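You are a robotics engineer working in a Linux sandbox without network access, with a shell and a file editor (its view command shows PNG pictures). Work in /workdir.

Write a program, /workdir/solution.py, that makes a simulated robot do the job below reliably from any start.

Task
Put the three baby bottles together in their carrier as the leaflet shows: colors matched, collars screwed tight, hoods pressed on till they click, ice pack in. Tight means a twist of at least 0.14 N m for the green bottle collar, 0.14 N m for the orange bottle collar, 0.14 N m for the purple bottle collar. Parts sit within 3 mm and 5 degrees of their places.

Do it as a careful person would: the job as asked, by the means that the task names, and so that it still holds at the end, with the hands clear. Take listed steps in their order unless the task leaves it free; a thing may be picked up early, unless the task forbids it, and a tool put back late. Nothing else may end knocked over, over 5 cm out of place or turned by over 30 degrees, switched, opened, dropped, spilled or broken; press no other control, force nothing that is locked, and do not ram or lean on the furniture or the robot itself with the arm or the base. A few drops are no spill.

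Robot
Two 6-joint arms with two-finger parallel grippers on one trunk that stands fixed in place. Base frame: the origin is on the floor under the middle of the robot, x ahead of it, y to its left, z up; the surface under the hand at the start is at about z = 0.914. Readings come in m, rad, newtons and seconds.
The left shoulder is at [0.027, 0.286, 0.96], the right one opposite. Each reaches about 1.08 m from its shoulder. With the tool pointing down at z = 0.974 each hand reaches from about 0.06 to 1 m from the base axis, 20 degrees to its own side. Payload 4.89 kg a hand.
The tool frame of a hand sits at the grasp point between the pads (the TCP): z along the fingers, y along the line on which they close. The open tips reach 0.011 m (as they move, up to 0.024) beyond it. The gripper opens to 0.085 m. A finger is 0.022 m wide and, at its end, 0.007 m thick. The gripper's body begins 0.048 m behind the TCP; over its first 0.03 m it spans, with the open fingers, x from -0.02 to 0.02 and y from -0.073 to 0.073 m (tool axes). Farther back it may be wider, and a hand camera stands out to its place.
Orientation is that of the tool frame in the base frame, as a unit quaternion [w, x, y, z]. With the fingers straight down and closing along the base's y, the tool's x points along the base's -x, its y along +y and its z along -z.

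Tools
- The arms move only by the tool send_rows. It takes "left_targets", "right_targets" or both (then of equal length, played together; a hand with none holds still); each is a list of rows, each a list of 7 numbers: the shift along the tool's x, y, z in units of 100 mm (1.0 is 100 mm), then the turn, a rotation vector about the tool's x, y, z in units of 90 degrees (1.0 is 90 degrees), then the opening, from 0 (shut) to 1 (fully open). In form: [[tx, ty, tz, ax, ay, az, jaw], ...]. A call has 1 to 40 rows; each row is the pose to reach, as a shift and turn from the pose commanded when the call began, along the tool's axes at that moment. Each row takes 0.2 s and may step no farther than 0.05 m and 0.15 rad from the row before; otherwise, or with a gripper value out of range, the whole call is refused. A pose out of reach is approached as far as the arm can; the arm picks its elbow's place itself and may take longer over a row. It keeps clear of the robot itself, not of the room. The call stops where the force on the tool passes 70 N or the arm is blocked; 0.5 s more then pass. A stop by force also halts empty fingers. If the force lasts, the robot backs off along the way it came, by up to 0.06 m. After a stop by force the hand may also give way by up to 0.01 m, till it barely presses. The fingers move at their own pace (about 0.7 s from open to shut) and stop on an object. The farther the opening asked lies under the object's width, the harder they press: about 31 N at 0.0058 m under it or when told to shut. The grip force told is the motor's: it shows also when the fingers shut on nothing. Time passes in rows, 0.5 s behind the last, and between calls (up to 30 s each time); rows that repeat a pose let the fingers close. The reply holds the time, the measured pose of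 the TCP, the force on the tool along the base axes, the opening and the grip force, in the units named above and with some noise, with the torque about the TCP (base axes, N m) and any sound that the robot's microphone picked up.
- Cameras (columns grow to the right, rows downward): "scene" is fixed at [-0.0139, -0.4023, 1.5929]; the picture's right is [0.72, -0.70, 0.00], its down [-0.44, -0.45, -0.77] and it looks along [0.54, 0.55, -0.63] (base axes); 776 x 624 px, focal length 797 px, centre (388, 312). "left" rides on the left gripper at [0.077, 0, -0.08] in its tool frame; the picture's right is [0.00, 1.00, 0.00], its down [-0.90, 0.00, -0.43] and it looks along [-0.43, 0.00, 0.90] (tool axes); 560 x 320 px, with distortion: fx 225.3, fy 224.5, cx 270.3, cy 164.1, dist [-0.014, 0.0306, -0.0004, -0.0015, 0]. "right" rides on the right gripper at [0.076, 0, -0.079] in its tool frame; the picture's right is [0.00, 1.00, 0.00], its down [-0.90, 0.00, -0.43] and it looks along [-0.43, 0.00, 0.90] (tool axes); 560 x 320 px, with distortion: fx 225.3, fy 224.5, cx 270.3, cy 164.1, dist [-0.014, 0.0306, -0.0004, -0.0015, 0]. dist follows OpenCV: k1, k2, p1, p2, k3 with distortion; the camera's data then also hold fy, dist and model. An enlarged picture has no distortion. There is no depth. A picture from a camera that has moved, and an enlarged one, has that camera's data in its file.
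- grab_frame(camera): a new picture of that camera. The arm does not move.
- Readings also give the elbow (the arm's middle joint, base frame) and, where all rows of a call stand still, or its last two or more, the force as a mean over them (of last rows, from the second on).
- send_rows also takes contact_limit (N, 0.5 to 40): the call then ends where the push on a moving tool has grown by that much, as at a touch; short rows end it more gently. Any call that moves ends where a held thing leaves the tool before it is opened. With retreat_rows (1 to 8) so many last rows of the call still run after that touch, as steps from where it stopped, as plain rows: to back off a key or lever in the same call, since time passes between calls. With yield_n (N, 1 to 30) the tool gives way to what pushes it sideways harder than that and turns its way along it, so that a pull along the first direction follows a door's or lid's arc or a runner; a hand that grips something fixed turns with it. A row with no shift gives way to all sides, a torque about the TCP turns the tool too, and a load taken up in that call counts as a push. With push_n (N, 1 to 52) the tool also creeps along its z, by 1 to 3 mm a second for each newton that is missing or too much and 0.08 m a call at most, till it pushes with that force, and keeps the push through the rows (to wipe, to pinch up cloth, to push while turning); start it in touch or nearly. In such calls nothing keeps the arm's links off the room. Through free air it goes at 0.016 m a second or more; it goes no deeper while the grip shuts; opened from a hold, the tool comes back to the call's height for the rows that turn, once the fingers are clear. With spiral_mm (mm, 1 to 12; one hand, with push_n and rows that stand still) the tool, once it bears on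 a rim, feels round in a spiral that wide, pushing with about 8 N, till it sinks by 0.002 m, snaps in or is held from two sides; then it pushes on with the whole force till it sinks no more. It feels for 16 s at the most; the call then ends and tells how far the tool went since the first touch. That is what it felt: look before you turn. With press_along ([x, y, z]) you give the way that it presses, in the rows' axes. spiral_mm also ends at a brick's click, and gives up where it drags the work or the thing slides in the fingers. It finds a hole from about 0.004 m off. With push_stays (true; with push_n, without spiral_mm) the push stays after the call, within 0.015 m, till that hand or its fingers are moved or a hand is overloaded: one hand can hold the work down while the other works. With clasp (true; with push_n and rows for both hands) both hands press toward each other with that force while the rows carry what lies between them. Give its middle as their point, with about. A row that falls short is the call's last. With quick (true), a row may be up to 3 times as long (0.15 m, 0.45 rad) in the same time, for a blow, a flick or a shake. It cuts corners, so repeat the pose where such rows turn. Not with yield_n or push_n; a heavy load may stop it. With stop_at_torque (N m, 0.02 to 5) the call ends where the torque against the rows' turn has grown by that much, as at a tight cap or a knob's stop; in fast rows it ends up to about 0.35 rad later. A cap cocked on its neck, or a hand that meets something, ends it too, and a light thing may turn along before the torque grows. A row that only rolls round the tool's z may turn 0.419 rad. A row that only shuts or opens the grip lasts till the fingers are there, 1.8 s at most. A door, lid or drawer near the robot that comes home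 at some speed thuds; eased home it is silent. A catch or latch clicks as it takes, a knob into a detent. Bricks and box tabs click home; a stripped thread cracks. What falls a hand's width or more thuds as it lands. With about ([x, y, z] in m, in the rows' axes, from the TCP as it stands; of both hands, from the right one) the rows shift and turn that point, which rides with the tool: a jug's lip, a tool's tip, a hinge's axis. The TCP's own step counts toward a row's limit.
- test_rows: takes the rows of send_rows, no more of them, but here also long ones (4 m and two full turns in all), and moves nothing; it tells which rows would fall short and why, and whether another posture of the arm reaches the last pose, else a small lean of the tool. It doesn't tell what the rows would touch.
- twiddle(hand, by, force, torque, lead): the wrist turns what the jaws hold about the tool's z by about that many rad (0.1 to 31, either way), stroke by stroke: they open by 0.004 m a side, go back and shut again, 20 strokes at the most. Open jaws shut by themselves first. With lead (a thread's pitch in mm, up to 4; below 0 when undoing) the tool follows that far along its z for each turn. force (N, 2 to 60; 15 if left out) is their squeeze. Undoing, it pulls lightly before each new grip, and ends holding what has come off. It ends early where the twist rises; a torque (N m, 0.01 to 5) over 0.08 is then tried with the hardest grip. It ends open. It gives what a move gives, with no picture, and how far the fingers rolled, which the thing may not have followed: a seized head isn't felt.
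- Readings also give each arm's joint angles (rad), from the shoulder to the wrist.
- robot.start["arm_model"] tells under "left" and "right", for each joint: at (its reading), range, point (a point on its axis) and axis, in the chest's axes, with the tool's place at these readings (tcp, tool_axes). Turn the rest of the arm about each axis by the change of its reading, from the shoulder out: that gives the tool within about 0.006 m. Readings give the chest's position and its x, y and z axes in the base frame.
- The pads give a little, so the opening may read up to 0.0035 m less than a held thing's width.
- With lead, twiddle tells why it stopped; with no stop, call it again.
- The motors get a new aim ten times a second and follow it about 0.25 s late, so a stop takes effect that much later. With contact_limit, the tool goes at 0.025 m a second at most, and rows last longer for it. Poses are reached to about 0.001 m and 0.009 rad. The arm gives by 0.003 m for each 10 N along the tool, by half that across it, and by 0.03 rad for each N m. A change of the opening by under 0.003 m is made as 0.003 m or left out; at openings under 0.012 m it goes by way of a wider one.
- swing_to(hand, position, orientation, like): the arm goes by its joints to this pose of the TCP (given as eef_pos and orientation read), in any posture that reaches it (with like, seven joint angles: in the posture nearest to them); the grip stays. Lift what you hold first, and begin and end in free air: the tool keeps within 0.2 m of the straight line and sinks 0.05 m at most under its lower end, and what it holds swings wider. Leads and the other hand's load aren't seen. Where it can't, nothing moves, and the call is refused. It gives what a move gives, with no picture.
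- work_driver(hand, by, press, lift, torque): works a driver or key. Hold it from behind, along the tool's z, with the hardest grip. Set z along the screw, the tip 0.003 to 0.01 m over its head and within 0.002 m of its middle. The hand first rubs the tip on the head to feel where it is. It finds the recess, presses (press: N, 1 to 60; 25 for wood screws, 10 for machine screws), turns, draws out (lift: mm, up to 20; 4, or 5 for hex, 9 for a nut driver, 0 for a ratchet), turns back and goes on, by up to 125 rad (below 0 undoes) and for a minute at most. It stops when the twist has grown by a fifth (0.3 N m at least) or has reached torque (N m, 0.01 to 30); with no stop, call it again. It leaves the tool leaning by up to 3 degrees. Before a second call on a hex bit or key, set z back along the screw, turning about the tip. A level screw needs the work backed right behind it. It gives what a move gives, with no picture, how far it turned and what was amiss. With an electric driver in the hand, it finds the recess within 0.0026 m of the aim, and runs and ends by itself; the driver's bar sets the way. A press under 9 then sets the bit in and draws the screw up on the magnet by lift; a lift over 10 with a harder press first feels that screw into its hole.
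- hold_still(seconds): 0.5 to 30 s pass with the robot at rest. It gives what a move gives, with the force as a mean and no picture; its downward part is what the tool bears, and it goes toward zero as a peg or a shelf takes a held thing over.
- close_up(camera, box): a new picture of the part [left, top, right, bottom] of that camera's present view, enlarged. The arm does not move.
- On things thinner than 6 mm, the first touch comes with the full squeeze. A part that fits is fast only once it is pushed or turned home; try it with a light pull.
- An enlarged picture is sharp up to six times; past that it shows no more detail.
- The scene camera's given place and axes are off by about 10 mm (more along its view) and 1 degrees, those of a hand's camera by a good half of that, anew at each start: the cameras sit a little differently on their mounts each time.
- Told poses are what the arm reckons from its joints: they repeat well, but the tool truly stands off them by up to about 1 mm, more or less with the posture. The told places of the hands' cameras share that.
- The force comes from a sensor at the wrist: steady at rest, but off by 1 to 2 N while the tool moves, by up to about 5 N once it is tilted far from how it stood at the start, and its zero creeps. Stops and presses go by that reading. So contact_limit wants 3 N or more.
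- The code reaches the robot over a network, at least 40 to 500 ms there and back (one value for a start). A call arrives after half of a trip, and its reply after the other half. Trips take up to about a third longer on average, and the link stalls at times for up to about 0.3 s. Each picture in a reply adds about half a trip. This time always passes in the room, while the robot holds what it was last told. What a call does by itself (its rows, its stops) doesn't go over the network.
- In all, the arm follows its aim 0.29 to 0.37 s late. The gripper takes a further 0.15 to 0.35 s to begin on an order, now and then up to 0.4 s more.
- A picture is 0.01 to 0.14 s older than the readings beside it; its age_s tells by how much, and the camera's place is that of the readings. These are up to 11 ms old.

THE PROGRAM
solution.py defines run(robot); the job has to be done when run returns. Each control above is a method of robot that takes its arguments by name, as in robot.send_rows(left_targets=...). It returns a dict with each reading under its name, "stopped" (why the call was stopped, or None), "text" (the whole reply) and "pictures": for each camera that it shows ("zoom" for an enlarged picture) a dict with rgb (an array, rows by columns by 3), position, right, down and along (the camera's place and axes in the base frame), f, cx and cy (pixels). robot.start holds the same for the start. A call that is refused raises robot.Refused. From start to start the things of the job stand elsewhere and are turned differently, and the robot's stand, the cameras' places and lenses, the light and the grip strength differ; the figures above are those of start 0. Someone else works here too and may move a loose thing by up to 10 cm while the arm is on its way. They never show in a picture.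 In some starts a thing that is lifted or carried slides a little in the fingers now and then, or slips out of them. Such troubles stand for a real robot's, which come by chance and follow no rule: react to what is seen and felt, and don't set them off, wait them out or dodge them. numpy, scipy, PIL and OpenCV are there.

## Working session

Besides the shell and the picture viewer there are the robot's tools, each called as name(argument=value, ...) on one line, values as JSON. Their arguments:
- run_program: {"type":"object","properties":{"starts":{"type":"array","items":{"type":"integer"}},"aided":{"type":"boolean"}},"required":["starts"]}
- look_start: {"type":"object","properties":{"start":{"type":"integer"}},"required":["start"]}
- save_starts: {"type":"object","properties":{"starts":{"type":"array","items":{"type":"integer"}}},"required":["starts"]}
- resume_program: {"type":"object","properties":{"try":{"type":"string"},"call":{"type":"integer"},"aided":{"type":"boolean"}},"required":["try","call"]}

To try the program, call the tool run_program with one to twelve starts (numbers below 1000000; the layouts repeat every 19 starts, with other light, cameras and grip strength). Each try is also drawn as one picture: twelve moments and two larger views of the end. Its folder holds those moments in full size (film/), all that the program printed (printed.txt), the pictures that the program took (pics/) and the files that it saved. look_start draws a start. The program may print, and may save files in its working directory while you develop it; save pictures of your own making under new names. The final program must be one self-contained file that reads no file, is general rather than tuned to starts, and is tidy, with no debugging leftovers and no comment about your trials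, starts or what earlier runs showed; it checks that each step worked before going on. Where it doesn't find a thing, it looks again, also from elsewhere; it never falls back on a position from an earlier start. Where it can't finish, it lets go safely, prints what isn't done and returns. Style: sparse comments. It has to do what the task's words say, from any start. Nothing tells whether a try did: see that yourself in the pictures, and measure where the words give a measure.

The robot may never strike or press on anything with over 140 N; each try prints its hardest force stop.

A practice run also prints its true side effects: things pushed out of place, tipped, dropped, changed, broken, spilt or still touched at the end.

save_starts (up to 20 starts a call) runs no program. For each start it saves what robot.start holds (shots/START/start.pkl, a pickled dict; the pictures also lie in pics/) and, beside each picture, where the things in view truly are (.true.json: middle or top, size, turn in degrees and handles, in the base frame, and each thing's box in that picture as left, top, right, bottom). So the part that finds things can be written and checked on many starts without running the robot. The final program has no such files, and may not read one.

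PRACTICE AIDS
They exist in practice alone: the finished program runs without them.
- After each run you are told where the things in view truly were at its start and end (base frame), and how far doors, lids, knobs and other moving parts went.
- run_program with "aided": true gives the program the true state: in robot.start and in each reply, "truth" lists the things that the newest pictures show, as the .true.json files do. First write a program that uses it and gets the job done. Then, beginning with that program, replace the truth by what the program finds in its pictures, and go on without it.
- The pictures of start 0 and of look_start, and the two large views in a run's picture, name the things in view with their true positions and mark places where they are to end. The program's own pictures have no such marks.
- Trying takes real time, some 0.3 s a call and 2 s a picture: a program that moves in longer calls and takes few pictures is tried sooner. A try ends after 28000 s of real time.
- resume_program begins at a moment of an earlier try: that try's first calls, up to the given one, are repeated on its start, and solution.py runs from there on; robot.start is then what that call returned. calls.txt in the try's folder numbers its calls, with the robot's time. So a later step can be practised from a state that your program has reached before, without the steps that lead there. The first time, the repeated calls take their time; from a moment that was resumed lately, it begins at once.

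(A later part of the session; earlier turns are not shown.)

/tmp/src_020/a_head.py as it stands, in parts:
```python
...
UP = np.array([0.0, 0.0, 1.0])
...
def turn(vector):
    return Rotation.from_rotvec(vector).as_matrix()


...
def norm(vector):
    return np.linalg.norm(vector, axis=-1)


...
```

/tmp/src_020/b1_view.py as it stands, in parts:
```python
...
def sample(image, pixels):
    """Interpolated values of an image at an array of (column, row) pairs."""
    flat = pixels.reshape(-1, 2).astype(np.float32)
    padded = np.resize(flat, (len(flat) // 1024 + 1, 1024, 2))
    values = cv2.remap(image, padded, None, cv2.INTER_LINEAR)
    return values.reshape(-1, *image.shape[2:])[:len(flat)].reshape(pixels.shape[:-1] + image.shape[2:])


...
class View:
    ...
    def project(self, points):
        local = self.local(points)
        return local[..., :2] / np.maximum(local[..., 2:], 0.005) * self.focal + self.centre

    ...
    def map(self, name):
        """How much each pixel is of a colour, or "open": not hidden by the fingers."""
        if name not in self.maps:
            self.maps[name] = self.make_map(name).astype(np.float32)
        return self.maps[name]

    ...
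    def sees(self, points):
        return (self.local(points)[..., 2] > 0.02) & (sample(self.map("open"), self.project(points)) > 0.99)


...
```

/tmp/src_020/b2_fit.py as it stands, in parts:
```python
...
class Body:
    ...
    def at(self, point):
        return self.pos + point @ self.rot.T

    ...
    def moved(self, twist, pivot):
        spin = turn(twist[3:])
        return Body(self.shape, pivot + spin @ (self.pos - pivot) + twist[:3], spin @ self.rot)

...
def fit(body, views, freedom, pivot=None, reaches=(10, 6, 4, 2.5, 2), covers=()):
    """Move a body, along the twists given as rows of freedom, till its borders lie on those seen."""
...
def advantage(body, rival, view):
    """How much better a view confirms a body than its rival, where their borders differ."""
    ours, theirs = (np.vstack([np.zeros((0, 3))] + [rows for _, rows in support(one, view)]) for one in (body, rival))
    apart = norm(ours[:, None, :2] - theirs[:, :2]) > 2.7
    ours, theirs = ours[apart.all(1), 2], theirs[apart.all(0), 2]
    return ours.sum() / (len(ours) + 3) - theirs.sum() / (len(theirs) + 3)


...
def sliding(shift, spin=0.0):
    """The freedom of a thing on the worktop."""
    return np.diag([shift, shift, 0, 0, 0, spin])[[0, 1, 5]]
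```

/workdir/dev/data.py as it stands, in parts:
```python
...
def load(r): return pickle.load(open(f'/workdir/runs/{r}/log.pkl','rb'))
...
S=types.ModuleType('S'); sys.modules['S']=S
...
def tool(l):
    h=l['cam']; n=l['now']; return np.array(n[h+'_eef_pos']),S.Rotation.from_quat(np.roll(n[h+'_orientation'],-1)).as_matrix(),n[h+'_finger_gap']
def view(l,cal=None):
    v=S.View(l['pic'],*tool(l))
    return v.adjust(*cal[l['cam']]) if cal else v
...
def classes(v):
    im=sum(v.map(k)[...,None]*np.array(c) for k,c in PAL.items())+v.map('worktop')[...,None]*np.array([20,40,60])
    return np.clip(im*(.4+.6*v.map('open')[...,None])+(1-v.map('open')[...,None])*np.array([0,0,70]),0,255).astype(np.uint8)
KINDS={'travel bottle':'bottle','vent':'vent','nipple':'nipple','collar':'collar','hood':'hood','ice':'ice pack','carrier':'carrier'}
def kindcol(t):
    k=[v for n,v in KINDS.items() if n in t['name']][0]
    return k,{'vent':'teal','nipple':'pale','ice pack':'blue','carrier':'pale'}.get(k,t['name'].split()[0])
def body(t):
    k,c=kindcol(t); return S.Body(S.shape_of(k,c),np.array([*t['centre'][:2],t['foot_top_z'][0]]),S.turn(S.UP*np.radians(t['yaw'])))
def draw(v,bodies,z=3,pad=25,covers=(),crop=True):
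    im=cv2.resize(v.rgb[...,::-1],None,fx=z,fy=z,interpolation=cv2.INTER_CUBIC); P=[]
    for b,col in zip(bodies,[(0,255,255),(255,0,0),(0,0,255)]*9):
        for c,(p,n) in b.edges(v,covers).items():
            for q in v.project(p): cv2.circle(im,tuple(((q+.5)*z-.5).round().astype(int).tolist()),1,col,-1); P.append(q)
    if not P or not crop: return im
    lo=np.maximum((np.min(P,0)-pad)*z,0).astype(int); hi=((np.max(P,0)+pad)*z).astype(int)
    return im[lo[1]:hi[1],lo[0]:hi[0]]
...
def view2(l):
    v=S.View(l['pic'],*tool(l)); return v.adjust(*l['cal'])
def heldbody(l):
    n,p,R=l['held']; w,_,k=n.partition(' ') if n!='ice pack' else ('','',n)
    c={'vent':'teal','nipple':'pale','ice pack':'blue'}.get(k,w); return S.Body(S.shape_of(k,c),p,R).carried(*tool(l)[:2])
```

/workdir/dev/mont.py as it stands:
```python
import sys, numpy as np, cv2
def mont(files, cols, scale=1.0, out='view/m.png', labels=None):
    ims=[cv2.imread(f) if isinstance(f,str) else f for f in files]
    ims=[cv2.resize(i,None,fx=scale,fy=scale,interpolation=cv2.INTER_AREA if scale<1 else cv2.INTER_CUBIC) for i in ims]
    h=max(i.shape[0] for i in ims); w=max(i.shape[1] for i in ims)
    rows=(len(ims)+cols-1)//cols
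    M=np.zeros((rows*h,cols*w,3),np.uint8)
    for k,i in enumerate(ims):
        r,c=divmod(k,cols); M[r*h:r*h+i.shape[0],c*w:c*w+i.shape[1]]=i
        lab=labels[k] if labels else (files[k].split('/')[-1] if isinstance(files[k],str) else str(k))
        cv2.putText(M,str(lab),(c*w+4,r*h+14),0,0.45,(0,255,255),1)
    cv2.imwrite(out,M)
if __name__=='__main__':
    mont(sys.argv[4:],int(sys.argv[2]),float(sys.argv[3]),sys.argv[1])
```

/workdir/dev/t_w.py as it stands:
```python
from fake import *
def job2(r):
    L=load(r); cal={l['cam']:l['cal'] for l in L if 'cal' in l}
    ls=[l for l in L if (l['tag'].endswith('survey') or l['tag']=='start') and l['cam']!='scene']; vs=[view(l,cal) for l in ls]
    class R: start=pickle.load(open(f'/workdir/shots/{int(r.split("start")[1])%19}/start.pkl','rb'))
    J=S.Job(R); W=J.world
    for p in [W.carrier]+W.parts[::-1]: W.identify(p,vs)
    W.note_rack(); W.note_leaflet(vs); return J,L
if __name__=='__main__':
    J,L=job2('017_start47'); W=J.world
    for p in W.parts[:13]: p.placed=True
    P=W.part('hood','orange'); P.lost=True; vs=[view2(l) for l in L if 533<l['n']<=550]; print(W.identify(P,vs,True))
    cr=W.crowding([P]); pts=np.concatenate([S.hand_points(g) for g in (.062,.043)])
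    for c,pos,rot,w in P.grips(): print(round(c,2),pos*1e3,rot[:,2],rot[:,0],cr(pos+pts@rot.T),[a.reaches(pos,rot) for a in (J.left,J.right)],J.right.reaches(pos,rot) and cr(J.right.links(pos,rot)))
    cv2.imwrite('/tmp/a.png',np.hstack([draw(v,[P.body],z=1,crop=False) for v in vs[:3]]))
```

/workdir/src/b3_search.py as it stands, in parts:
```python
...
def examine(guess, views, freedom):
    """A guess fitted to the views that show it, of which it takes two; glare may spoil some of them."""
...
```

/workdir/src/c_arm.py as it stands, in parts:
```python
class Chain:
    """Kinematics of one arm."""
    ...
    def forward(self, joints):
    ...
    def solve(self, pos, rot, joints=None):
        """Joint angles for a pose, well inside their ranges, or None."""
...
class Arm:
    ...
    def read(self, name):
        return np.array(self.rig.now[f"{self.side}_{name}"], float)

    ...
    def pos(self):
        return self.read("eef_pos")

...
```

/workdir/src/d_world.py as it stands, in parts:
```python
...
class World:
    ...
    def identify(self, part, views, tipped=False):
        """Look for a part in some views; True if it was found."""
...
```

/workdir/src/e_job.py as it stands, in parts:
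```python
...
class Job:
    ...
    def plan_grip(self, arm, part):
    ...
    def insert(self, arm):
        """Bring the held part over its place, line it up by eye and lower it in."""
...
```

```bash
cd /workdir; cat > /tmp/t7.py <<'E'
import sys; sys.path.insert(0,'/workdir/dev')
from data import *
L=load('021_start81'); ims=[]
for l in L:
    if l['n'] in (216,218,220):
        v=view2(l); b=heldbody(l); ims+=[draw(v,[b],z=3,crop=False)[300:960,480:1140],cv2.resize(classes(v),None,fx=3,fy=3)[300:960,480:1140]]
mont(ims[::2]+ims[1::2],3,0.7,out='/tmp/a.png')
for l in L:
    if 228<=l['n']<=330: print(l['n'],[(t['centre'],t['tilt']) for t in l['truth'] if 'nipple' in t['name']])
ims=[]
for r,n in (('021_start82',630),('021_start74',884),('021_start74',926)):
    l=[l for l in load(r) if l['n']==n][0]; v=view2(l); t=[t for t in l['truth'] if 'ice' in t['name']][0]; b=body(t); b.pos[2]=.919
    ims.append(draw(v,[b],z=2,crop=False))
l=[l for l in load('021_start74') if l['n']==769][0]; ims.append(draw(view2(l),[],z=2))
mont(ims,2,0.7,out='/tmp/b.png')
E
python /tmp/t7.py | cut -c1-150 | awk 'NR%3==1'
```

```text
228 [([0.49, 0.251, 1.052], 0), ([0.02, 0.16, 0.056], 108), ([0.666, -0.002, 0.934], 0)]
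235 [([0.49, 0.251, 1.052], 0), ([0.02, 0.16, 0.056], 108), ([0.666, -0.002, 0.934], 0)]
257 [([0.49, 0.251, 1.052], 0), ([0.02, 0.16, 0.056], 108), ([0.666, -0.002, 0.934], 0)]
267 [([0.49, 0.251, 1.052], 0), ([0.02, 0.16, 0.056], 108), ([0.666, -0.002, 0.934], 0)]
274 [([0.49, 0.251, 1.052], 0), ([0.02, 0.16, 0.056], 108), ([0.666, -0.002, 0.934], 0)]
284 [([0.49, 0.251, 1.052], 0), ([0.02, 0.16, 0.056], 108), ([0.666, -0.002, 0.934], 0)]
291 [([0.49, 0.251, 1.052], 0), ([0.02, 0.16, 0.056], 108), ([0.666, -0.002, 0.934], 0)]
301 [([0.49, 0.251, 1.052], 0), ([0.02, 0.16, 0.056], 108), ([0.666, -0.002, 0.934], 0)]
309 [([0.49, 0.251, 1.052], 0), ([0.02, 0.16, 0.056], 108), ([0.666, -0.002, 0.934], 0)]
320 [([0.49, 0.251, 1.052], 0), ([0.02, 0.16, 0.056], 108), ([0.666, -0.002, 0.934], 0)]
330 [([0.49, 0.251, 1.052], 0), ([0.02, 0.16, 0.056], 108), ([0.666, -0.002, 0.934], 0)]
```

View /tmp/a.png

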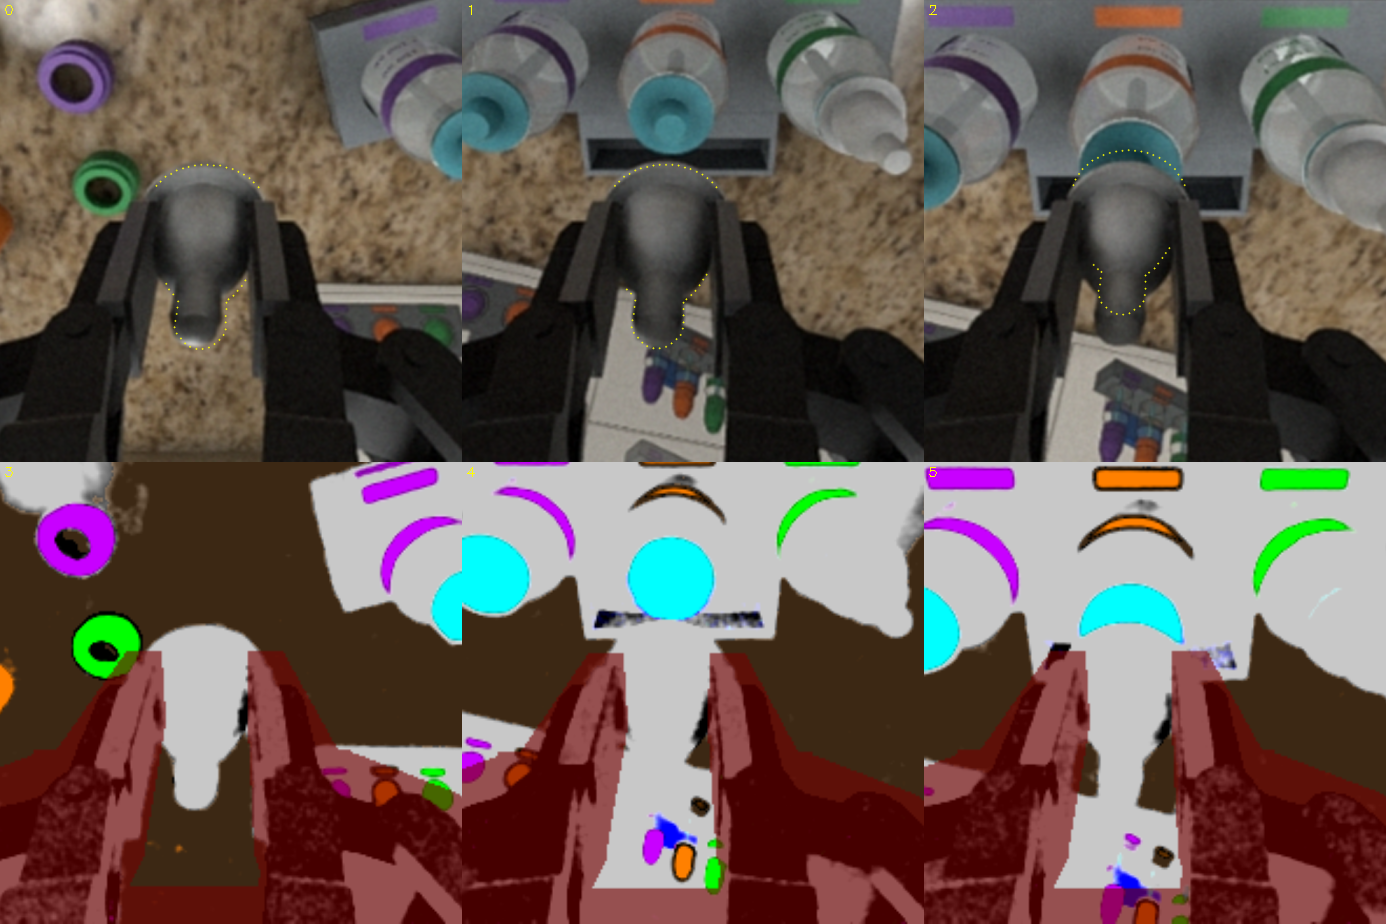

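View /tmp/b.png

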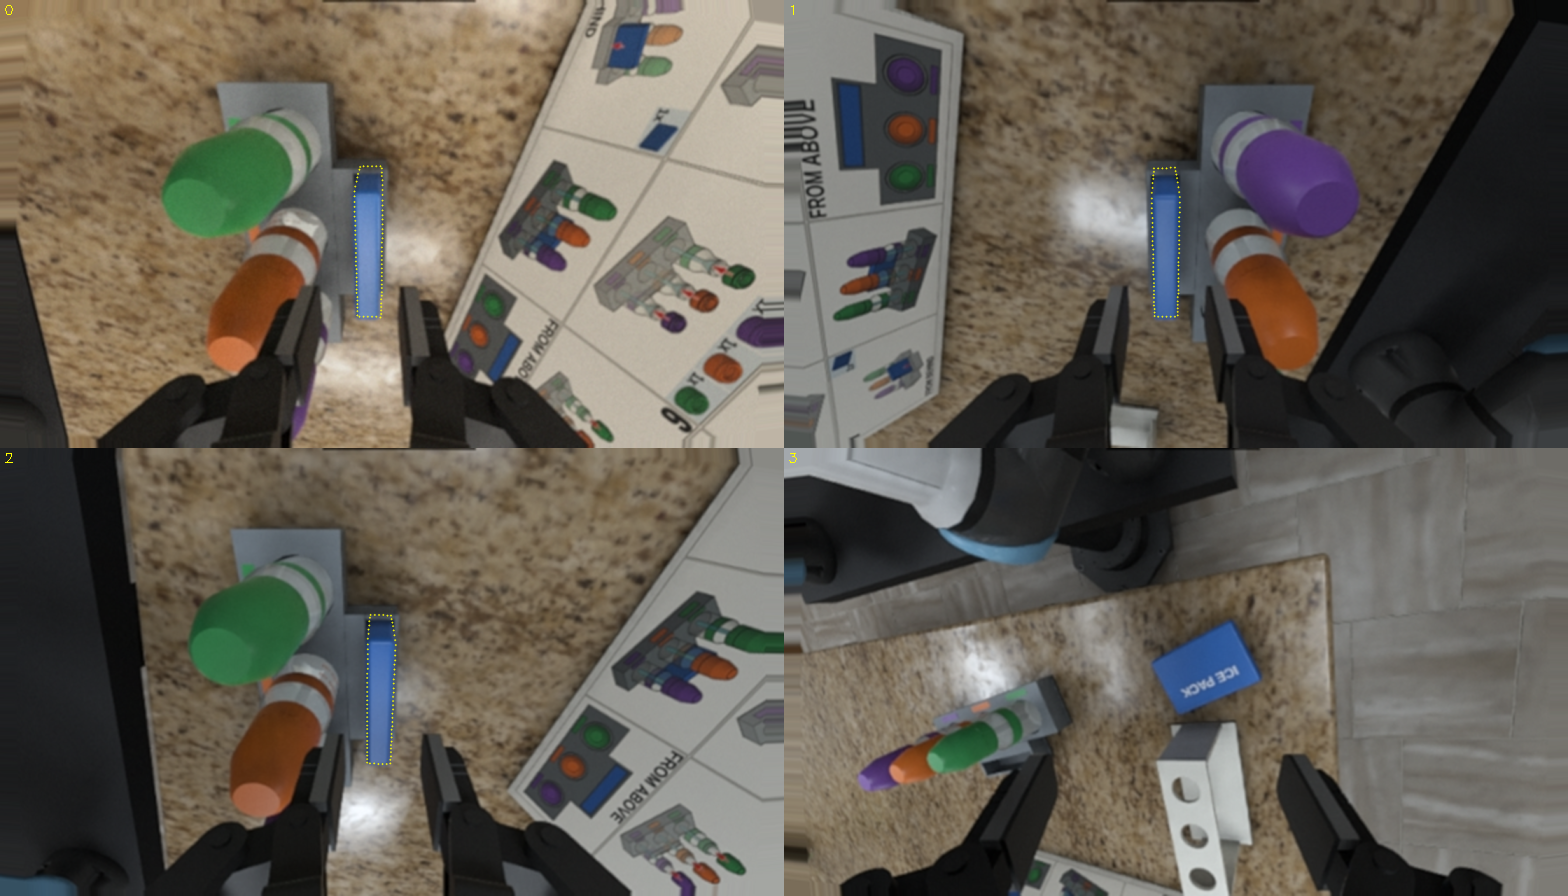

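```bash
cd /workdir; cat > dev/t_slide.py <<'E'
import sys; sys.path.insert(0,'/workdir/dev')
from data import *
np.set_printoptions(precision=1)
N=0
for d in sorted(glob.glob('/workdir/runs/0*')):
    r=d.split('/')[-1]
    if r[:3] not in sys.argv[1:]: continue
    L=load(r); prev=None; out=[]
    for l in L:
        if not l.get('held'): 
            prev=None; continue
        n=l['held'][0]; k=n if n=='ice pack' else n.split()[1]; hb=heldbody(l); p,R,_=tool(l)
        c=[t for t in l['truth'] if any(x in t['name'] for x in KINDS) and 'stand' not in t['name'] and kindcol(t)[0]==k]
        if not c: continue
        t=min(c,key=lambda t:np.linalg.norm(hb.middle-t['centre']))
        if np.linalg.norm(hb.middle-t['centre'])>.04: continue
        m=(np.array(t['centre'])-p)@R*1e3; est=(hb.middle-p)@R*1e3
        if prev is None: N+=1; base=est; 
        if np.linalg.norm((m-(base if prev is None else prev))*[.6,0,1])>2.5: out.append(f"  #{l['n']} {n} {l['tag'].split('<')[0]} {'first' if prev is None else ''} d={m-(base if prev is None else prev)} tilt {t['tilt']} lean {np.degrees(np.arccos(min(1,-R[2,2]))):.0f}")
        prev=m
    drops=open(d+'/trace.txt').read().count('left the tool')
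    if out or drops: print(r,'drops',drops); print('\n'.join(out))
print(N)
E
python dev/t_slide.py 017 020 021
```

```text
017_start38 drops 1

017_start45 drops 0
  #961 ice pack look_round  d=[1.9 0.1 3.3] tilt 20 lean 20
  #967 ice pack look_round  d=[1.  0.4 2.8] tilt 8 lean 0
  #1015 ice pack look_round  d=[1.7 0.4 3.4] tilt 12 lean 0
  #1055 ice pack insert  d=[ 2.5 -0.1  4. ] tilt 5 lean 0
017_start47 drops 1

020_start66 drops 1
  #524 green hood install first d=[4.3 0.3 0.6] tilt 110 lean 0
021_start71 drops 1

021_start74 drops 4
  #339 purple nipple insert  d=[-0.   1.  -2.6] tilt 0 lean 0
021_start80 drops 2

473
```

```bash
cd /workdir; sed -i 's/>2.5: out/>float(os.environ.get("TH",2.5)) or (prev is not None and abs(t["tilt"]-pt)>2 and R[2,2]<-.999): out/; s/^        prev=m/        prev=m; pt=t["tilt"]/' dev/t_slide.py; TH=1.7 python dev/t_slide.py 016 017 020 021 | cut -c1-120 | grep -v '^$' | head -60; cat dev/drop.py
```

```text
016_start21 drops 0
  #161 orange vent insert  d=[ 6.5 -0.5 -1.9] tilt 17 lean 6
  #199 purple vent insert  d=[ 6.1  0.1 -0.3] tilt 16 lean 8
016_start31 drops 0
  #191 purple vent insert  d=[ 4.8 -1.2 -1.9] tilt 12 lean 6
  #233 green nipple install first d=[ 3.1 -0.2 -0.8] tilt 0 lean 0
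017_start38 drops 1
017_start39 drops 0
  #202 green nipple insert  d=[ 0.1 -0.1  0.3] tilt 0 lean 0
  #274 green collar insert  d=[0.9 0.1 0.5] tilt 0 lean 1
017_start42 drops 0
  #142 orange vent install first d=[ 2.3 -0.4  1.5] tilt 0 lean 0
017_start45 drops 0
  #943 ice pack look_round  d=[ 1.1 -0.7  0. ] tilt 1 lean 0
  #952 ice pack insert  d=[-0.  -0.2 -0. ] tilt 1 lean 1
  #961 ice pack look_round  d=[1.9 0.1 3.3] tilt 20 lean 20
  #967 ice pack look_round  d=[1.  0.4 2.8] tilt 8 lean 0
  #976 ice pack insert  d=[0.9 0.1 0. ] tilt 7 lean 1
  #991 ice pack look_round  d=[-0.1  0.1  0.1] tilt 8 lean 0
  #1000 ice pack insert  d=[ 0.8 -0.7 -0.8] tilt 7 lean 1
  #1015 ice pack look_round  d=[1.7 0.4 3.4] tilt 12 lean 0
  #1022 ice pack set_down  d=[-0.4  0.4 -0. ] tilt 12 lean 0
  #1055 ice pack insert  d=[ 2.5 -0.1  4. ] tilt 5 lean 0
017_start47 drops 1
017_start48 drops 0
  #193 green nipple insert  d=[ 0.1 -0.1  0.6] tilt 3 lean 3
  #195 green nipple insert  d=[ 0.2  0.3 -0.8] tilt 0 lean 1
  #493 green hood insert  d=[-0.2 -1.2  0.7] tilt 3 lean 2
  #495 green hood insert  d=[-0.   0.7 -1.1] tilt 0 lean 0
020_start66 drops 1
  #219 orange nipple install first d=[ 3.  -0.2 -0.3] tilt 0 lean 0
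  #524 green hood install first d=[4.3 0.3 0.6] tilt 110 lean 0
  #560 green hood install first d=[3.5 0.2 0.5] tilt 109 lean 7
020_start68 drops 0
  #194 green nipple install first d=[ 2.7 -0.3 -0.8] tilt 0 lean 0
  #198 green nipple insert  d=[ 0.1  0.2 -0.6] tilt 0 lean 0
  #240 purple nipple install first d=[ 2.9 -0.5 -0.3] tilt 0 lean 0
  #269 green collar insert  d=[-0.2 -1.   0.2] tilt 0 lean 0
021_start71 drops 1
  #271 green collar insert  d=[ 0.8 -0.4  0.1] tilt 0 lean 0
  #539 green hood insert  d=[-0.5 -0.6 -0.4] tilt 0 lean 0
021_start74 drops 4
  #105 orange bottle set_down  d=[ 3.5 -0.7 -0. ] tilt 93 lean 10
  #339 purple nipple insert  d=[-0.   1.  -2.6] tilt 0 lean 0
  #914 ice pack install first d=[-2.  -1.3  1.9] tilt 179 lean 3
021_start77 drops 0
  #200 green nipple insert  d=[0.3 0.2 0.7] tilt 0 lean 0
  #272 green collar insert  d=[ 0.5 -0.8  0.6] tilt 0 lean 0
  #517 green hood insert  d=[ 0.7  0.6 -0.6] tilt 0 lean 0
021_start80 drops 2
502
_take, _insert = Job.take, Job.insert
DROP = {}
KS = ('bottle', 'vent', 'nipple', 'collar', 'hood')
def take(self, part):
    global rng
    if not DROP:
        rng = np.random.default_rng(int(abs(self.world.carrier.body.pos[0]) * 1e6))
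        for k in KS: DROP[(k, COLOURS[rng.integers(3)])] = True
    return _take(self, part)
def insert(self, arm):
    part = arm.part
    if DROP.get((part.kind, part.well)):
        DROP[(part.kind, part.well)] = False
        to = at_height(self.world.seat(part).pos, arm.pos[2])
        arm.go(arm.pos + rng.uniform(.25, .6) * (to - arm.pos), arm.rot @ turn(rng.normal(0, .2, 3) * [1, 1, 0]))
        o = arm.opening; say(self.rig, '   DROPPING', part, arm.pos * 1e3); arm.grip(0.07); arm.opening = o
        raise Trouble('dropped on purpose')
    _insert(self, arm)
Job.take, Job.insert = take, insert
```

```bash
cd /workdir; ls dev; cat dev/t_hold.py 2>/dev/null | head -40; grep -h -B1 -A1 test_rows runs/012_start8/calls.txt | head; grep -i -h -A3 "test" runs/012_start8/printed.txt runs/011_start8/printed.txt runs/010_start8/printed.txt | cut -c1-400 | head -20
```

```text
cache
cam.py
data.py
drop.py
e1.py
e2.py
e3.py
e4.py
e5.py
e6.py
e7.py
ed.py
fake.py
kin.py
lib0.py
mk_held.py
mk_ins.py
mont.py
odd.py
t_after.py
t_al.py
t_ask.py
t_cal.py
t_cal2.py
t_cf.py
t_col.py
t_dbg.py
t_dims.py
t_dims2.py
t_dims3.py
t_fit.py
t_fol.py
t_geo.py
t_geo2.py
t_geo3.py
t_hand.py
t_hold.py
t_ice.py
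t_ice2.py
t_ice3.py
t_kin.py
t_kin2.py
t_leaf.py
t_mh.py
t_mh2.py
t_mh3.py
t_mh4.py
t_ov.py
t_reach.py
t_rel.py
t_rob.py
t_s.py
t_search.py
t_slide.py
t_sur.py
t_v.py
t_w.py
t_world.py
t_yaw.py
wrap.py
x1.py
x2.py
import sys; sys.path.insert(0,'dev')
from t_kin import *
for s in range(19):
    st=pickle.load(open(f'shots/{s}/start.pkl','rb')); T=truth(s); K=Chain(st,'left')
    car=[t for t in T if 'carrier' in t['name']][0]; cy=np.radians(car['yaw']); ex=np.array([np.cos(cy),np.sin(cy),0]); ey=np.array([-ex[1],ex[0],0])
    W=[np.array(car['centre'])+ex*0.078*k-ey*0.016 for k in (-1,0,1)]
    ice=[t for t in T if 'ice' in t['name']][0]
    print(s,car['yaw'],'ice',ice['centre'][:2],ice['yaw'])
    for k in range(3):
        R=level(cy+np.pi/2,0.1); p=np.r_[W[k][:2],0.98]-0.008*R[:,2]
        q=K.ik(p,R,[0.4,0,2.2,0.6,-2,0]); q2=K.ik(p-0.075*R[:,2],R,q); q3=K.ik(p-0.1*R[:,2]+[0,0,.2],R,q)
        P=K.fk(q)[2]
        if k==0 or s in(0,15): print('   ',k,q,q2,q3,P[2:].ravel())
158 237.0 s grab_frame
159 237.3 s test_rows
160 237.5 s test_rows
161 237.7 s test_rows
162 237.9 s test_rows
163 240.2 s send_rows
```

```bash
cd /workdir; cat dev/t_mh4.py | head -40; grep -n -B3 -A8 "test_rows" runs/012_start8/solution.py | head -50; head -c 1500 runs/012_start8/printed.txt; grep -r -h -i "would fall short\|fall short\|reaches the last" runs/*/printed.txt | cut -c1-400 | head
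```

```text
from data import *
import collections, itertools
from scipy.spatial.distance import cdist
D=pickle.load(open('cache/held.pkl','rb')); E=collections.defaultdict(list)
def support(b,v,slack=1.5):
    out=[np.zeros((0,3))]
    for c,(p,n) in b.edges(v).items():
        px=v.project(p); o,k=S.find_edges(v,c,px,n,2*slack); out.append(np.c_[px,S.ramp(k,.15,.5)*np.exp(-(o/slack)**2)])
    return np.concatenate(out)
def contest(a,b):
    if not len(a) or not len(b): return 0,0,0,0
    d=cdist(a[:,:2],b[:,:2])>2.7; A=a[d.all(1),2]; B=b[d.all(0),2]
    return A.sum()/(len(A)+3),B.sum()/(len(B)+3),len(A),len(B)
def measure(b,v,p,R):
    pad=p+R[:,2]*.012
    F=np.array([np.r_[R[:,0]*.0003,0,0,0],np.r_[R[:,1]*.002,0,0,0],np.r_[0,0,.001,0,0,0]])
    st=S.fit(b,[v],F,reaches=(4,3,2)); s0=support(st,v); best=(-9,0,0,0); flat=0
    F=np.r_[F,[np.r_[0,0,0,R[:,1]*.05]]]
    for dz,sw in itertools.product(np.arange(0,.026,.005),(0,.15,-.15,.3,-.3)):
        f=S.fit(st.moved(np.r_[0,0,-dz,R[:,1]*sw],pad),[v],F,pad,reaches=(4,2)); a,c,na,nb=contest(s0,support(f,v))
        sw=S.turn_between(b.rot,f.rot)@R[:,1]
        if abs(sw)>.07: best=max(best,(c-a,a,c,np.degrees(sw)))
        else: flat=max(flat,c-a)
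    return (best[0]-flat,*best[1:])
for d in D[::3]+[d for d in D if d['kc'][0]=='ice pack']:
    l=d['l']; v=view2(l); p,R,g=tool(l); b=S.Body(S.shape_of(*d['kc']),d['pos'],d['rot']).carried(p,R)
    if abs(d['drop'])>.002: print('real',measure(b,v,p,R)); continue
    E[d['kc'][0]].append([measure(b.moved(np.r_[0,0,dz,R[:,1]*sw],p+R[:,2]*.012),v,p,R) for dz,sw in ((0,0),(0.01,0),(0,.25))])
for k,e in E.items():
    e=np.array(e); print(k,len(e))
    for j,dz in enumerate(('same','drop','swing')):
        print('  ',dz,'margin',np.percentile(e[:,j,0],[0,10,50,90,100]),'steady',np.percentile(e[:,j,1],[0,50,90,100]),'alt',np.percentile(e[:,j,2],[0,10,50,100]),'swing',np.percentile(e[:,j,3],[0,10,50,90,100]).round(1))
tw t 350.8 q6 -1.377 TR -0.02 TL -0.3 0.0655 the twist at the wrist rose to the torque asked for ['fingers rolled: 3.421', 'strokes: 5', 'stopped: the twist at the wrist rose to the torque asked for']
['stopped', 'text', 't', 'left_eef_pos', 'left_orientation', 'left_ft_force', 'left_mean force', 'left_wrist_torque', 'left_finger_gap', 'left_grasp_force', 'left_joint angles', 'left_elbow', 'right_eef_pos', 'right_orientation', 'right_ft_force', 'right_mean force', 'right_wrist_torque', 'right_finger_gap', 'right_grasp_force', 'right_joint angles', 'right_elbow', 'chest position', 'chest axes', 'fingers rolled', 'strokes', 'truth', 'pictures']
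    [('purple ttle', 0.975, -63.0, 0), ('purple blar', 1.03, -71.0, 0)]
shut t 353.6 q6 -1.379 TR -0.01 TL -0.3 0.0447  []
    [('purple ttle', 0.975, -63.0, 0), ('purple blar', 1.03, -71.0, 0)]
turn -0.012 {} t 354.9 q6 -1.393 TR -0.05 TL -0.25 0.0447  []
turn -0.012 {} t 355.9 q6 -1.4 TR -0.05 TL -0.31 0.0447  []
turn -0.012 {} t 357.0 q6 -1.417 TR -0.04 TL -0.26 0.0447  []
turn -0.012 {} t 358.1 q6 -1.424 TR -0.05 TL -0.24 0.0447  []
turn -0.012 {} t 359.1 q6 -1.435 TR -0.25 TL -0.04 0.0447  []
turn -0.012 {} t 360.2 q6 -1.452 TR -0.02 TL -0.29 0.0447  []
turn -0.012 {} t 361.2 q6 -1.459 TR -0.02 TL -0.25 0.0447  []
    [('purple ttle', 0.975, -63.0, 0), ('purple blar', 1.03, -66.0, 0)]
shut t 365.7 q6 -1.468 TR -0.01 TL -0.34 0.0447  []
turn 0.012 {} t 366.7 q6 -1.452 TR 0.04 TL -0.36 0.0447  []
turn 0.012 {} t 367.8 q6 -1.443 TR 0.01.0 right hand would fall short: row 1 (row 1: the arm would meet the other arm; short by 0.0 m and 0.995 rad; another posture of the arm reaches the last pose)
1.6 right hand would fall short: row 1 (row 1: the arm would meet the other arm; short by 0.0 m and 1.588 rad; another posture of the arm reaches the last pose)
```

```bash
cd /workdir; grep -h -o "row [0-9]*: the arm[^;]*;\|out of reach[^(]*([^;]*;" runs/*/trace.txt | sed 's/row [0-9]*//g' | sort | uniq -c; grep -l "robot's body" runs/*/trace.txt; cat > /tmp/t8.py <<'E'
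import sys; sys.path.insert(0,'/workdir/dev')
from t_w import *
np.set_printoptions(precision=3,suppress=True)
J,L=job2('021_start80'); W=J.world
for p in W.parts[:2]: p.placed=True
P=W.parts[2]; P.handled=True; print(W.identify(P,[view2(l) for l in L if 118<l['n']<=135],True),P.body.middle,P.body.rot[:,2])
for a in (J.left,J.right):
    g=J.plan_grip(a,P)
    if g: 
        pos,rot=g[:2]; print(a.side,pos,rot[:,2],rot[:,0])
        for dz in (.15,.1,.07,0): q=a.chain.solve(pos+dz*S.UP,rot); print(dz,q, None if q is None else a.chain.forward(q)[2][2:].ravel())
L=load('021_start74'); l=[l for l in L if l['n']==790][0]; p,R,_=tool(l); q=np.array(l['now']['left_joint angles'])[S.Chain.USED]; print(p,R[:,2],q,J.left.chain.forward(q)[2][2:].ravel())
E
python /tmp/t8.py; ls runs/021_start80/film
```

```text
     22 out of reach, approached as far as the arm can:  (: the arm would meet the other arm;
     41 out of reach, approached as far as the arm can:  (: the arm would meet the robot's body;
runs/021_start74/trace.txt
runs/021_start80/trace.txt
True [0.301 0.472 0.94 ] [0.619 0.785 0.   ]
left [0.308 0.481 0.947] [ 0.16   0.203 -0.966] [0.598 0.759 0.259]
0.15 [-0.749 -0.857  2.256  1.659  1.611 -2.993] [-0.171  0.196  1.238  0.112  0.459  1.305  0.199  0.366  1.305  0.285  0.452  1.234]
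0.1 [-0.749 -0.875  2.388  1.772  1.611 -2.993] [-0.174  0.193  1.232  0.112  0.459  1.255  0.199  0.366  1.255  0.285  0.452  1.184]
0.07 [-0.749 -0.877  2.465  1.847  1.611 -2.993] [-0.175  0.192  1.232  0.112  0.459  1.225  0.199  0.366  1.225  0.285  0.452  1.154]
0 [-0.749 -0.841  2.639  2.057  1.611 -2.993] [-0.168  0.199  1.243  0.112  0.459  1.155  0.199  0.366  1.155  0.285  0.452  1.084]
right [0.308 0.481 0.947] [ 0.16   0.203 -0.966] [0.598 0.759 0.259]
0.15 None None
0.1 None None
0.07 None None
0 [ 1.176  1.099  0.466  1.817  1.641 -2.877] [ 0.199 -0.068  1.153  0.349  0.294  1.156  0.232  0.343  1.156  0.285  0.452  1.084]
[0.541 0.335 1.065] [ 0.741 -0.424 -0.521] [-0.518 -0.272  2.508  2.932  0.745  2.419] [-0.036  0.357  1.369  0.232  0.51   1.127  0.295  0.4    1.127  0.436  0.396  1.14 ]
00_0s.png
01_18s.png
02_37s.png
03_61s.png
04_78s.png
05_97s.png
06_108s.png
07_129s.png
08_153s.png
09_183s.png
10_215s.png
11_246s.png
```

View /workdir/runs/021_start80/film.png

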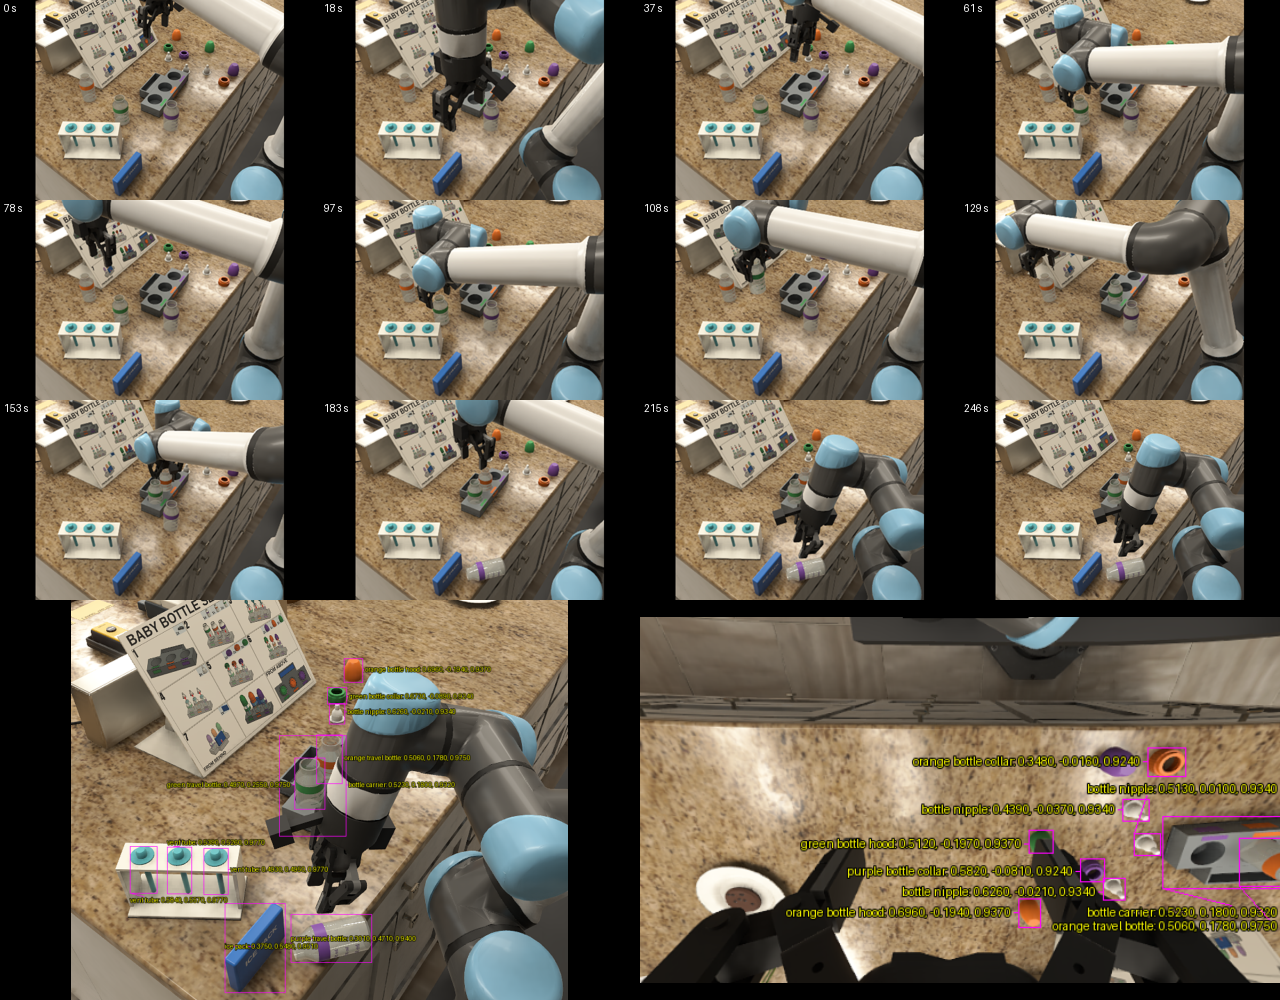

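```bash
cd /workdir; grep -l "other arm" runs/*/trace.txt; ls shots/0 shots/0/pics view | head -60 | tr '\n' ' '; python - <<'E'
import json,glob
j=json.load(open(glob.glob('/workdir/shots/0/pics/*scene*.true.json')[0]))
print(type(j), j.keys() if isinstance(j,dict) else len(j))
T=j if isinstance(j,list) else [v for v in j.values() if isinstance(v,list)][0]
for t in T:
    if 'ice' in t['name'] or 'carrier' in t['name']: print(t)
E
cat > /tmp/t9.py <<'E'
import sys; sys.path.insert(0,'/workdir/dev')
from data import *
ims=[]
for r in ('021_start74','021_start82'):
  for l in load(r):
    if l['cam']=='scene': continue
    t=[t for t in l['truth'] if 'ice' in t['name']]
    if not t or l['n']>860: continue
    v=view(l); c=np.array(t[0]['centre']); px=v.project(c); d=v.origin-c
    if np.linalg.norm(d)<.42 and 50<px[0]<510 and 50<px[1]<270 and v.sees(c[None])[0]:
        ey=S.turn(S.UP*np.radians(t[0]['yaw']))[:,1]; side=d@ey/np.linalg.norm(d)
        if t[0]['tilt']==0 and abs(side)>.45 or t[0]['tilt']>5:
            x,y=px.astype(int); ims.append((side if t[0]['tilt']==0 else 2,f"{l['n']} {side:.1f} {t[0]['tilt']}",cv2.resize(v.rgb[y-50:y+50,x-50:x+50,::-1],None,fx=2,fy=2,interpolation=cv2.INTER_CUBIC)))
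ims.sort(key=lambda a:a[0]); ims=ims[::max(1,len(ims)//21)][:28]
mont([a[2] for a in ims],7,out='/tmp/a.png',labels=[a[1] for a in ims])
E
python /tmp/t9.py
```

```text
runs/019_start59/trace.txt
shots/0: pics start.pkl  shots/0/pics: 000_left.json 000_left.png 000_left.true.json 000_right.json 000_right.png 000_right.true.json 000_scene.json 000_scene.png 000_scene.true.json  view: a.png b.png m.png m2.png <class 'dict'> dict_keys(['time_s', 'things'])
{'name': 'bottle carrier', 'centre': [0.525, 0.189, 0.932], 'size': [0.244, 0.122, 0.036], 'yaw': -64.0, 'tilt': 0, 'foot_top_z': [0.914, 0.95], 'box': [263, 269, 462, 378]}
{'name': 'ice pack', 'centre': [0.398, 0.537, 0.951], 'size': [0.11, 0.02, 0.075], 'yaw': -93.0, 'tilt': 0, 'foot_top_z': [0.914, 0.989], 'box': [115, 196, 170, 271]}
```

View /tmp/a.png

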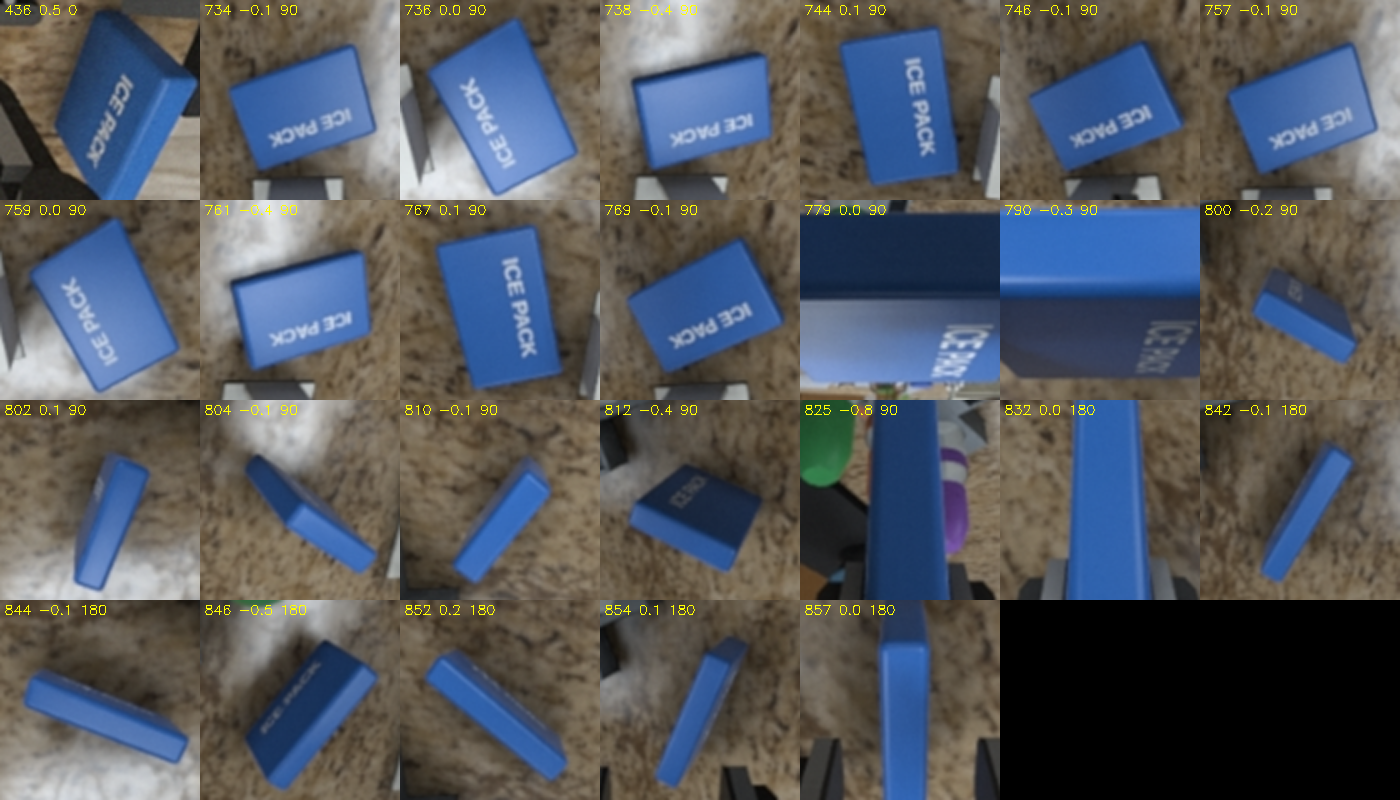

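```bash
cd /workdir; cat > dev/t_flip.py <<'E'
import sys; sys.path.insert(0,'/workdir/dev')
from data import *
import itertools
def groups(L):
    g=[]
    for l in L:
        if 'look_round' in l['tag'] and l['cam']!='scene':
            g.append(l)
            if len(g)==5: yield g; g=[]
        else: g=[]
def rim(b,vs,r,z=.0205,d=.0012):
    a=np.linspace(0,2*np.pi,36,endpoint=False); out=[]
    for v in vs:
        P=[b.at(np.c_[q*np.cos(a),q*np.sin(a),np.full(36,z)]) for q in (r-d,r+d)]
        if v.sees(P[1]).all(): out.append(np.mean(np.abs(S.sample(v.map('log'),v.project(P[0]))-S.sample(v.map('log'),v.project(P[1])))))
    return np.mean(out) if len(out)>1 else np.nan
def flipped(b): return b.moved(np.r_[0,0,0,b.rot[:,1]*np.pi],b.middle)
if __name__=='__main__':
  R=[]; RS=(.012,.013,.014,.015)
  for d in sorted(glob.glob('/workdir/runs/0*')):
    r=d.split('/')[-1]
    if r[:3] not in ('018','019','021'): continue
    L=load(r); cal={l['cam']:l['cal'] for l in L if 'cal' in l}
    for g in groups(L):
        vs=[view(l,cal) for l in g]; T={t['name']:t for l in g for t in l['truth'] if 'collar' in t['name'] and t['centre'][2]<.93 and t['centre'][2]>.9}
        for t in T.values():
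            if 10<t['tilt']<170: continue
            if t['tilt']<10 and g[0]['n']>40: continue
            b=body(t); b.pos[2]=.914; f=flipped(b)
            b,f=(S.examine(x,vs,S.sliding(.02)) for x in (b,f))
            if min(b.score,f.score)<.3: continue
            R.append([t['tilt']>90,b.score-f.score]+[rim(b,vs,q)-rim(f,vs,q) for q in RS])
  R=np.array(R,float); R=R[~np.isnan(R).any(1)]
  for k in (0,1): print(k,(R[:,0]==k).sum()); print(np.percentile(R[R[:,0]==k,1:],[0,10,50,90,100],axis=0))
E
python dev/t_flip.py
```

```text
0 94
[[-0.09  0.19  0.13  0.08 -0.06]
 [-0.04  0.29  0.24  0.13 -0.02]
 [ 0.05  0.4   0.36  0.21  0.04]
 [ 0.1   0.51  0.5   0.3   0.1 ]
 [ 0.13  0.62  0.64  0.42  0.13]]
1 8
[[-0.12 -0.1  -0.15 -0.16 -0.09]
 [-0.12 -0.06 -0.1  -0.11 -0.08]
 [-0.08 -0.04 -0.06 -0.07 -0.06]
 [ 0.01  0.13  0.1   0.05  0.03]
 [ 0.05  0.23  0.19  0.05  0.07]]
```

```bash
cd /workdir; cat > dev/t_mh5.py <<'E'
import sys; sys.path.insert(0,'/workdir/dev')
from data import *
from multiprocessing import Pool
import itertools
def probe(before,v,p,R,k):
    across,closing,along=R.T; pads=p+.012*along; UP=S.UP
    shifts=np.c_[[0.002*closing,0.001*UP,0.002*across],np.zeros((3,3))]
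    freedom=np.vstack([shifts*[[1],[1],[.15]],np.r_[0,0,0,.05*closing]])
    steady=S.fit(before,[v],freedom[:2],reaches=(4,3,2)); out=[]
    for drop,swing in itertools.product(np.arange(0,.026,.005),(0,-.15,.15,-.3,.3)):
        slid=S.fit(steady.moved(np.r_[-drop*UP,swing*closing],pads),[v],freedom[:3+bool(swing)],pads,reaches=(4,2))
        if swing or before.pos[2]-slid.pos[2]>S.KINDS[k].slack+.0015:
            out.append((S.advantage(slid,steady,v)-.35*bool(swing),slid.score,steady.score,(before.pos[2]-slid.pos[2])*1e3,swing))
    return np.array(out)
def one(r):
    cv2.setNumThreads(1); L=load(r); out=[]; first=None
    for l in L:
        if not l.get('held') or 'look_round' in l['tag']: first=None; continue
        first=first or l; n=l['held'][0]; k=n if n=='ice pack' else n.split()[1]; p,R,_=tool(l)
        b=heldbody(dict(l,held=first['held']))
        if b.tilt>.2: continue
        v=view2(l); out.append((r,l['n'],k,probe(b,v,p,R,k),probe(b.moved(np.r_[0,0,.01,0,0,0],p),v,p,R,k) if l['n']%3==0 else None))
    return out
if __name__=='__main__':
    R=[d.split('/')[-1] for d in sorted(glob.glob('/workdir/runs/0*')) if d.split('/')[-1][:3] in sys.argv[1:]]
    with Pool(2) as p: res=sum(p.map(one,R),[])
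    pickle.dump(res,open('/tmp/mh.pkl','wb'))
E
time OMP_NUM_THREADS=1 python dev/t_mh5.py 020 021; cat > /tmp/t10.py <<'E'
import pickle,numpy as np
R=pickle.load(open('/tmp/mh.pkl','rb'))
for k in ('bottle','vent','nipple','collar','hood','ice pack'):
    X=[r for r in R if r[2]==k]; lead=.4 if k=='ice pack' else .15
    F=[(r[0][-2:],r[1],*r[3][np.argmax(r[3][:,0])].round(2).tolist()) for r in X if r[3][:,0].max()>lead-.07]
    T=np.array([r[4][np.argmax(r[4][:,0])] for r in X if r[4] is not None])
    print(k,len(X),'false',F[:7],len(F)); print('   true gain',np.percentile(T[:,0],[5,25,50]).round(2),'score',np.percentile(T[:,1],[5,25,50]).round(2),'drop',np.percentile(T[:,3],[5,25,50,95]).round(1))
E
python /tmp/t10.py
```

```text
bottle 196 false [('61', 45, 0.08, 0.51, 0.63, -0.39, -0.15), ('63', 46, 0.11, 0.5, 0.61, -1.09, -0.15), ('63', 92, 0.09, 0.48, 0.57, -0.68, -0.15), ('65', 95, 0.18, 0.59, 0.65, -0.51, -0.15), ('67', 96, 0.19, 0.56, 0.55, -1.6, -0.15), ('74', 167, 0.16, 0.5, 0.53, -1.65, -0.15), ('77', 94, 0.21, 0.56, 0.65, -1.61, -0.15)] 9
   true gain [0.13 0.46 0.51] score [0.43 0.48 0.51] drop [ 6.9  9.8 10.3 11.8]
vent 189 false [] 0
   true gain [0.5  0.62 0.69] score [0.43 0.57 0.68] drop [ 9.2  9.6  9.9 10.4]
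nipple 186 false [('62', 232, 0.09, 0.23, 0.16, 10.16, 0.0), ('68', 194, 0.14, 0.74, 0.51, 0.78, 0.15), ('68', 240, 0.13, 0.56, 0.33, 0.57, 0.15), ('81', 218, 0.17, 0.24, 0.11, 10.09, 0.0)] 4
   true gain [0.19 0.35 0.49] score [0.2  0.37 0.5 ] drop [ 9.9 10.2 10.5 11.3]
collar 184 false [('61', 487, 0.12, 0.75, 0.89, 1.49, -0.3), ('75', 315, 0.11, 0.79, 0.86, 1.06, -0.15)] 2
   true gain [0.7  0.82 0.86] score [0.7  0.82 0.85] drop [ 9.   9.8 10.1 10.7]
hood 185 false [('61', 683, 0.15, 0.69, 0.59, 2.44, 0.15), ('65', 505, 0.37, 0.78, 0.53, 1.49, 0.15), ('65', 567, 0.1, 0.8, 0.7, 1.97, 0.15), ('66', 496, 0.11, 0.61, 0.68, 1.69, 0.3), ('66', 669, 0.14, 0.67, 0.52, 1.06, 0.15), ('66', 671, 0.19, 0.47, 0.47, 1.21, 0.15), ('66', 673, 0.26, 0.43, 0.52, 1.46, 0.15)] 24
   true gain [0.31 0.38 0.5 ] score [0.34 0.41 0.53] drop [ 9.6 10.2 10.5 12.2]
ice pack 67 false [('62', 682, 0.42, 0.6, 0.64, 9.86, 0.0), ('62', 684, 0.4, 0.55, 0.59, 9.71, 0.0)] 2
   true gain [0.22 0.45 0.61] score [0.59 0.68 0.76] drop [10.  10.2 10.5 14.9]
real	1m30.278s
user	2m46.111s
sys	0m3.747s
```

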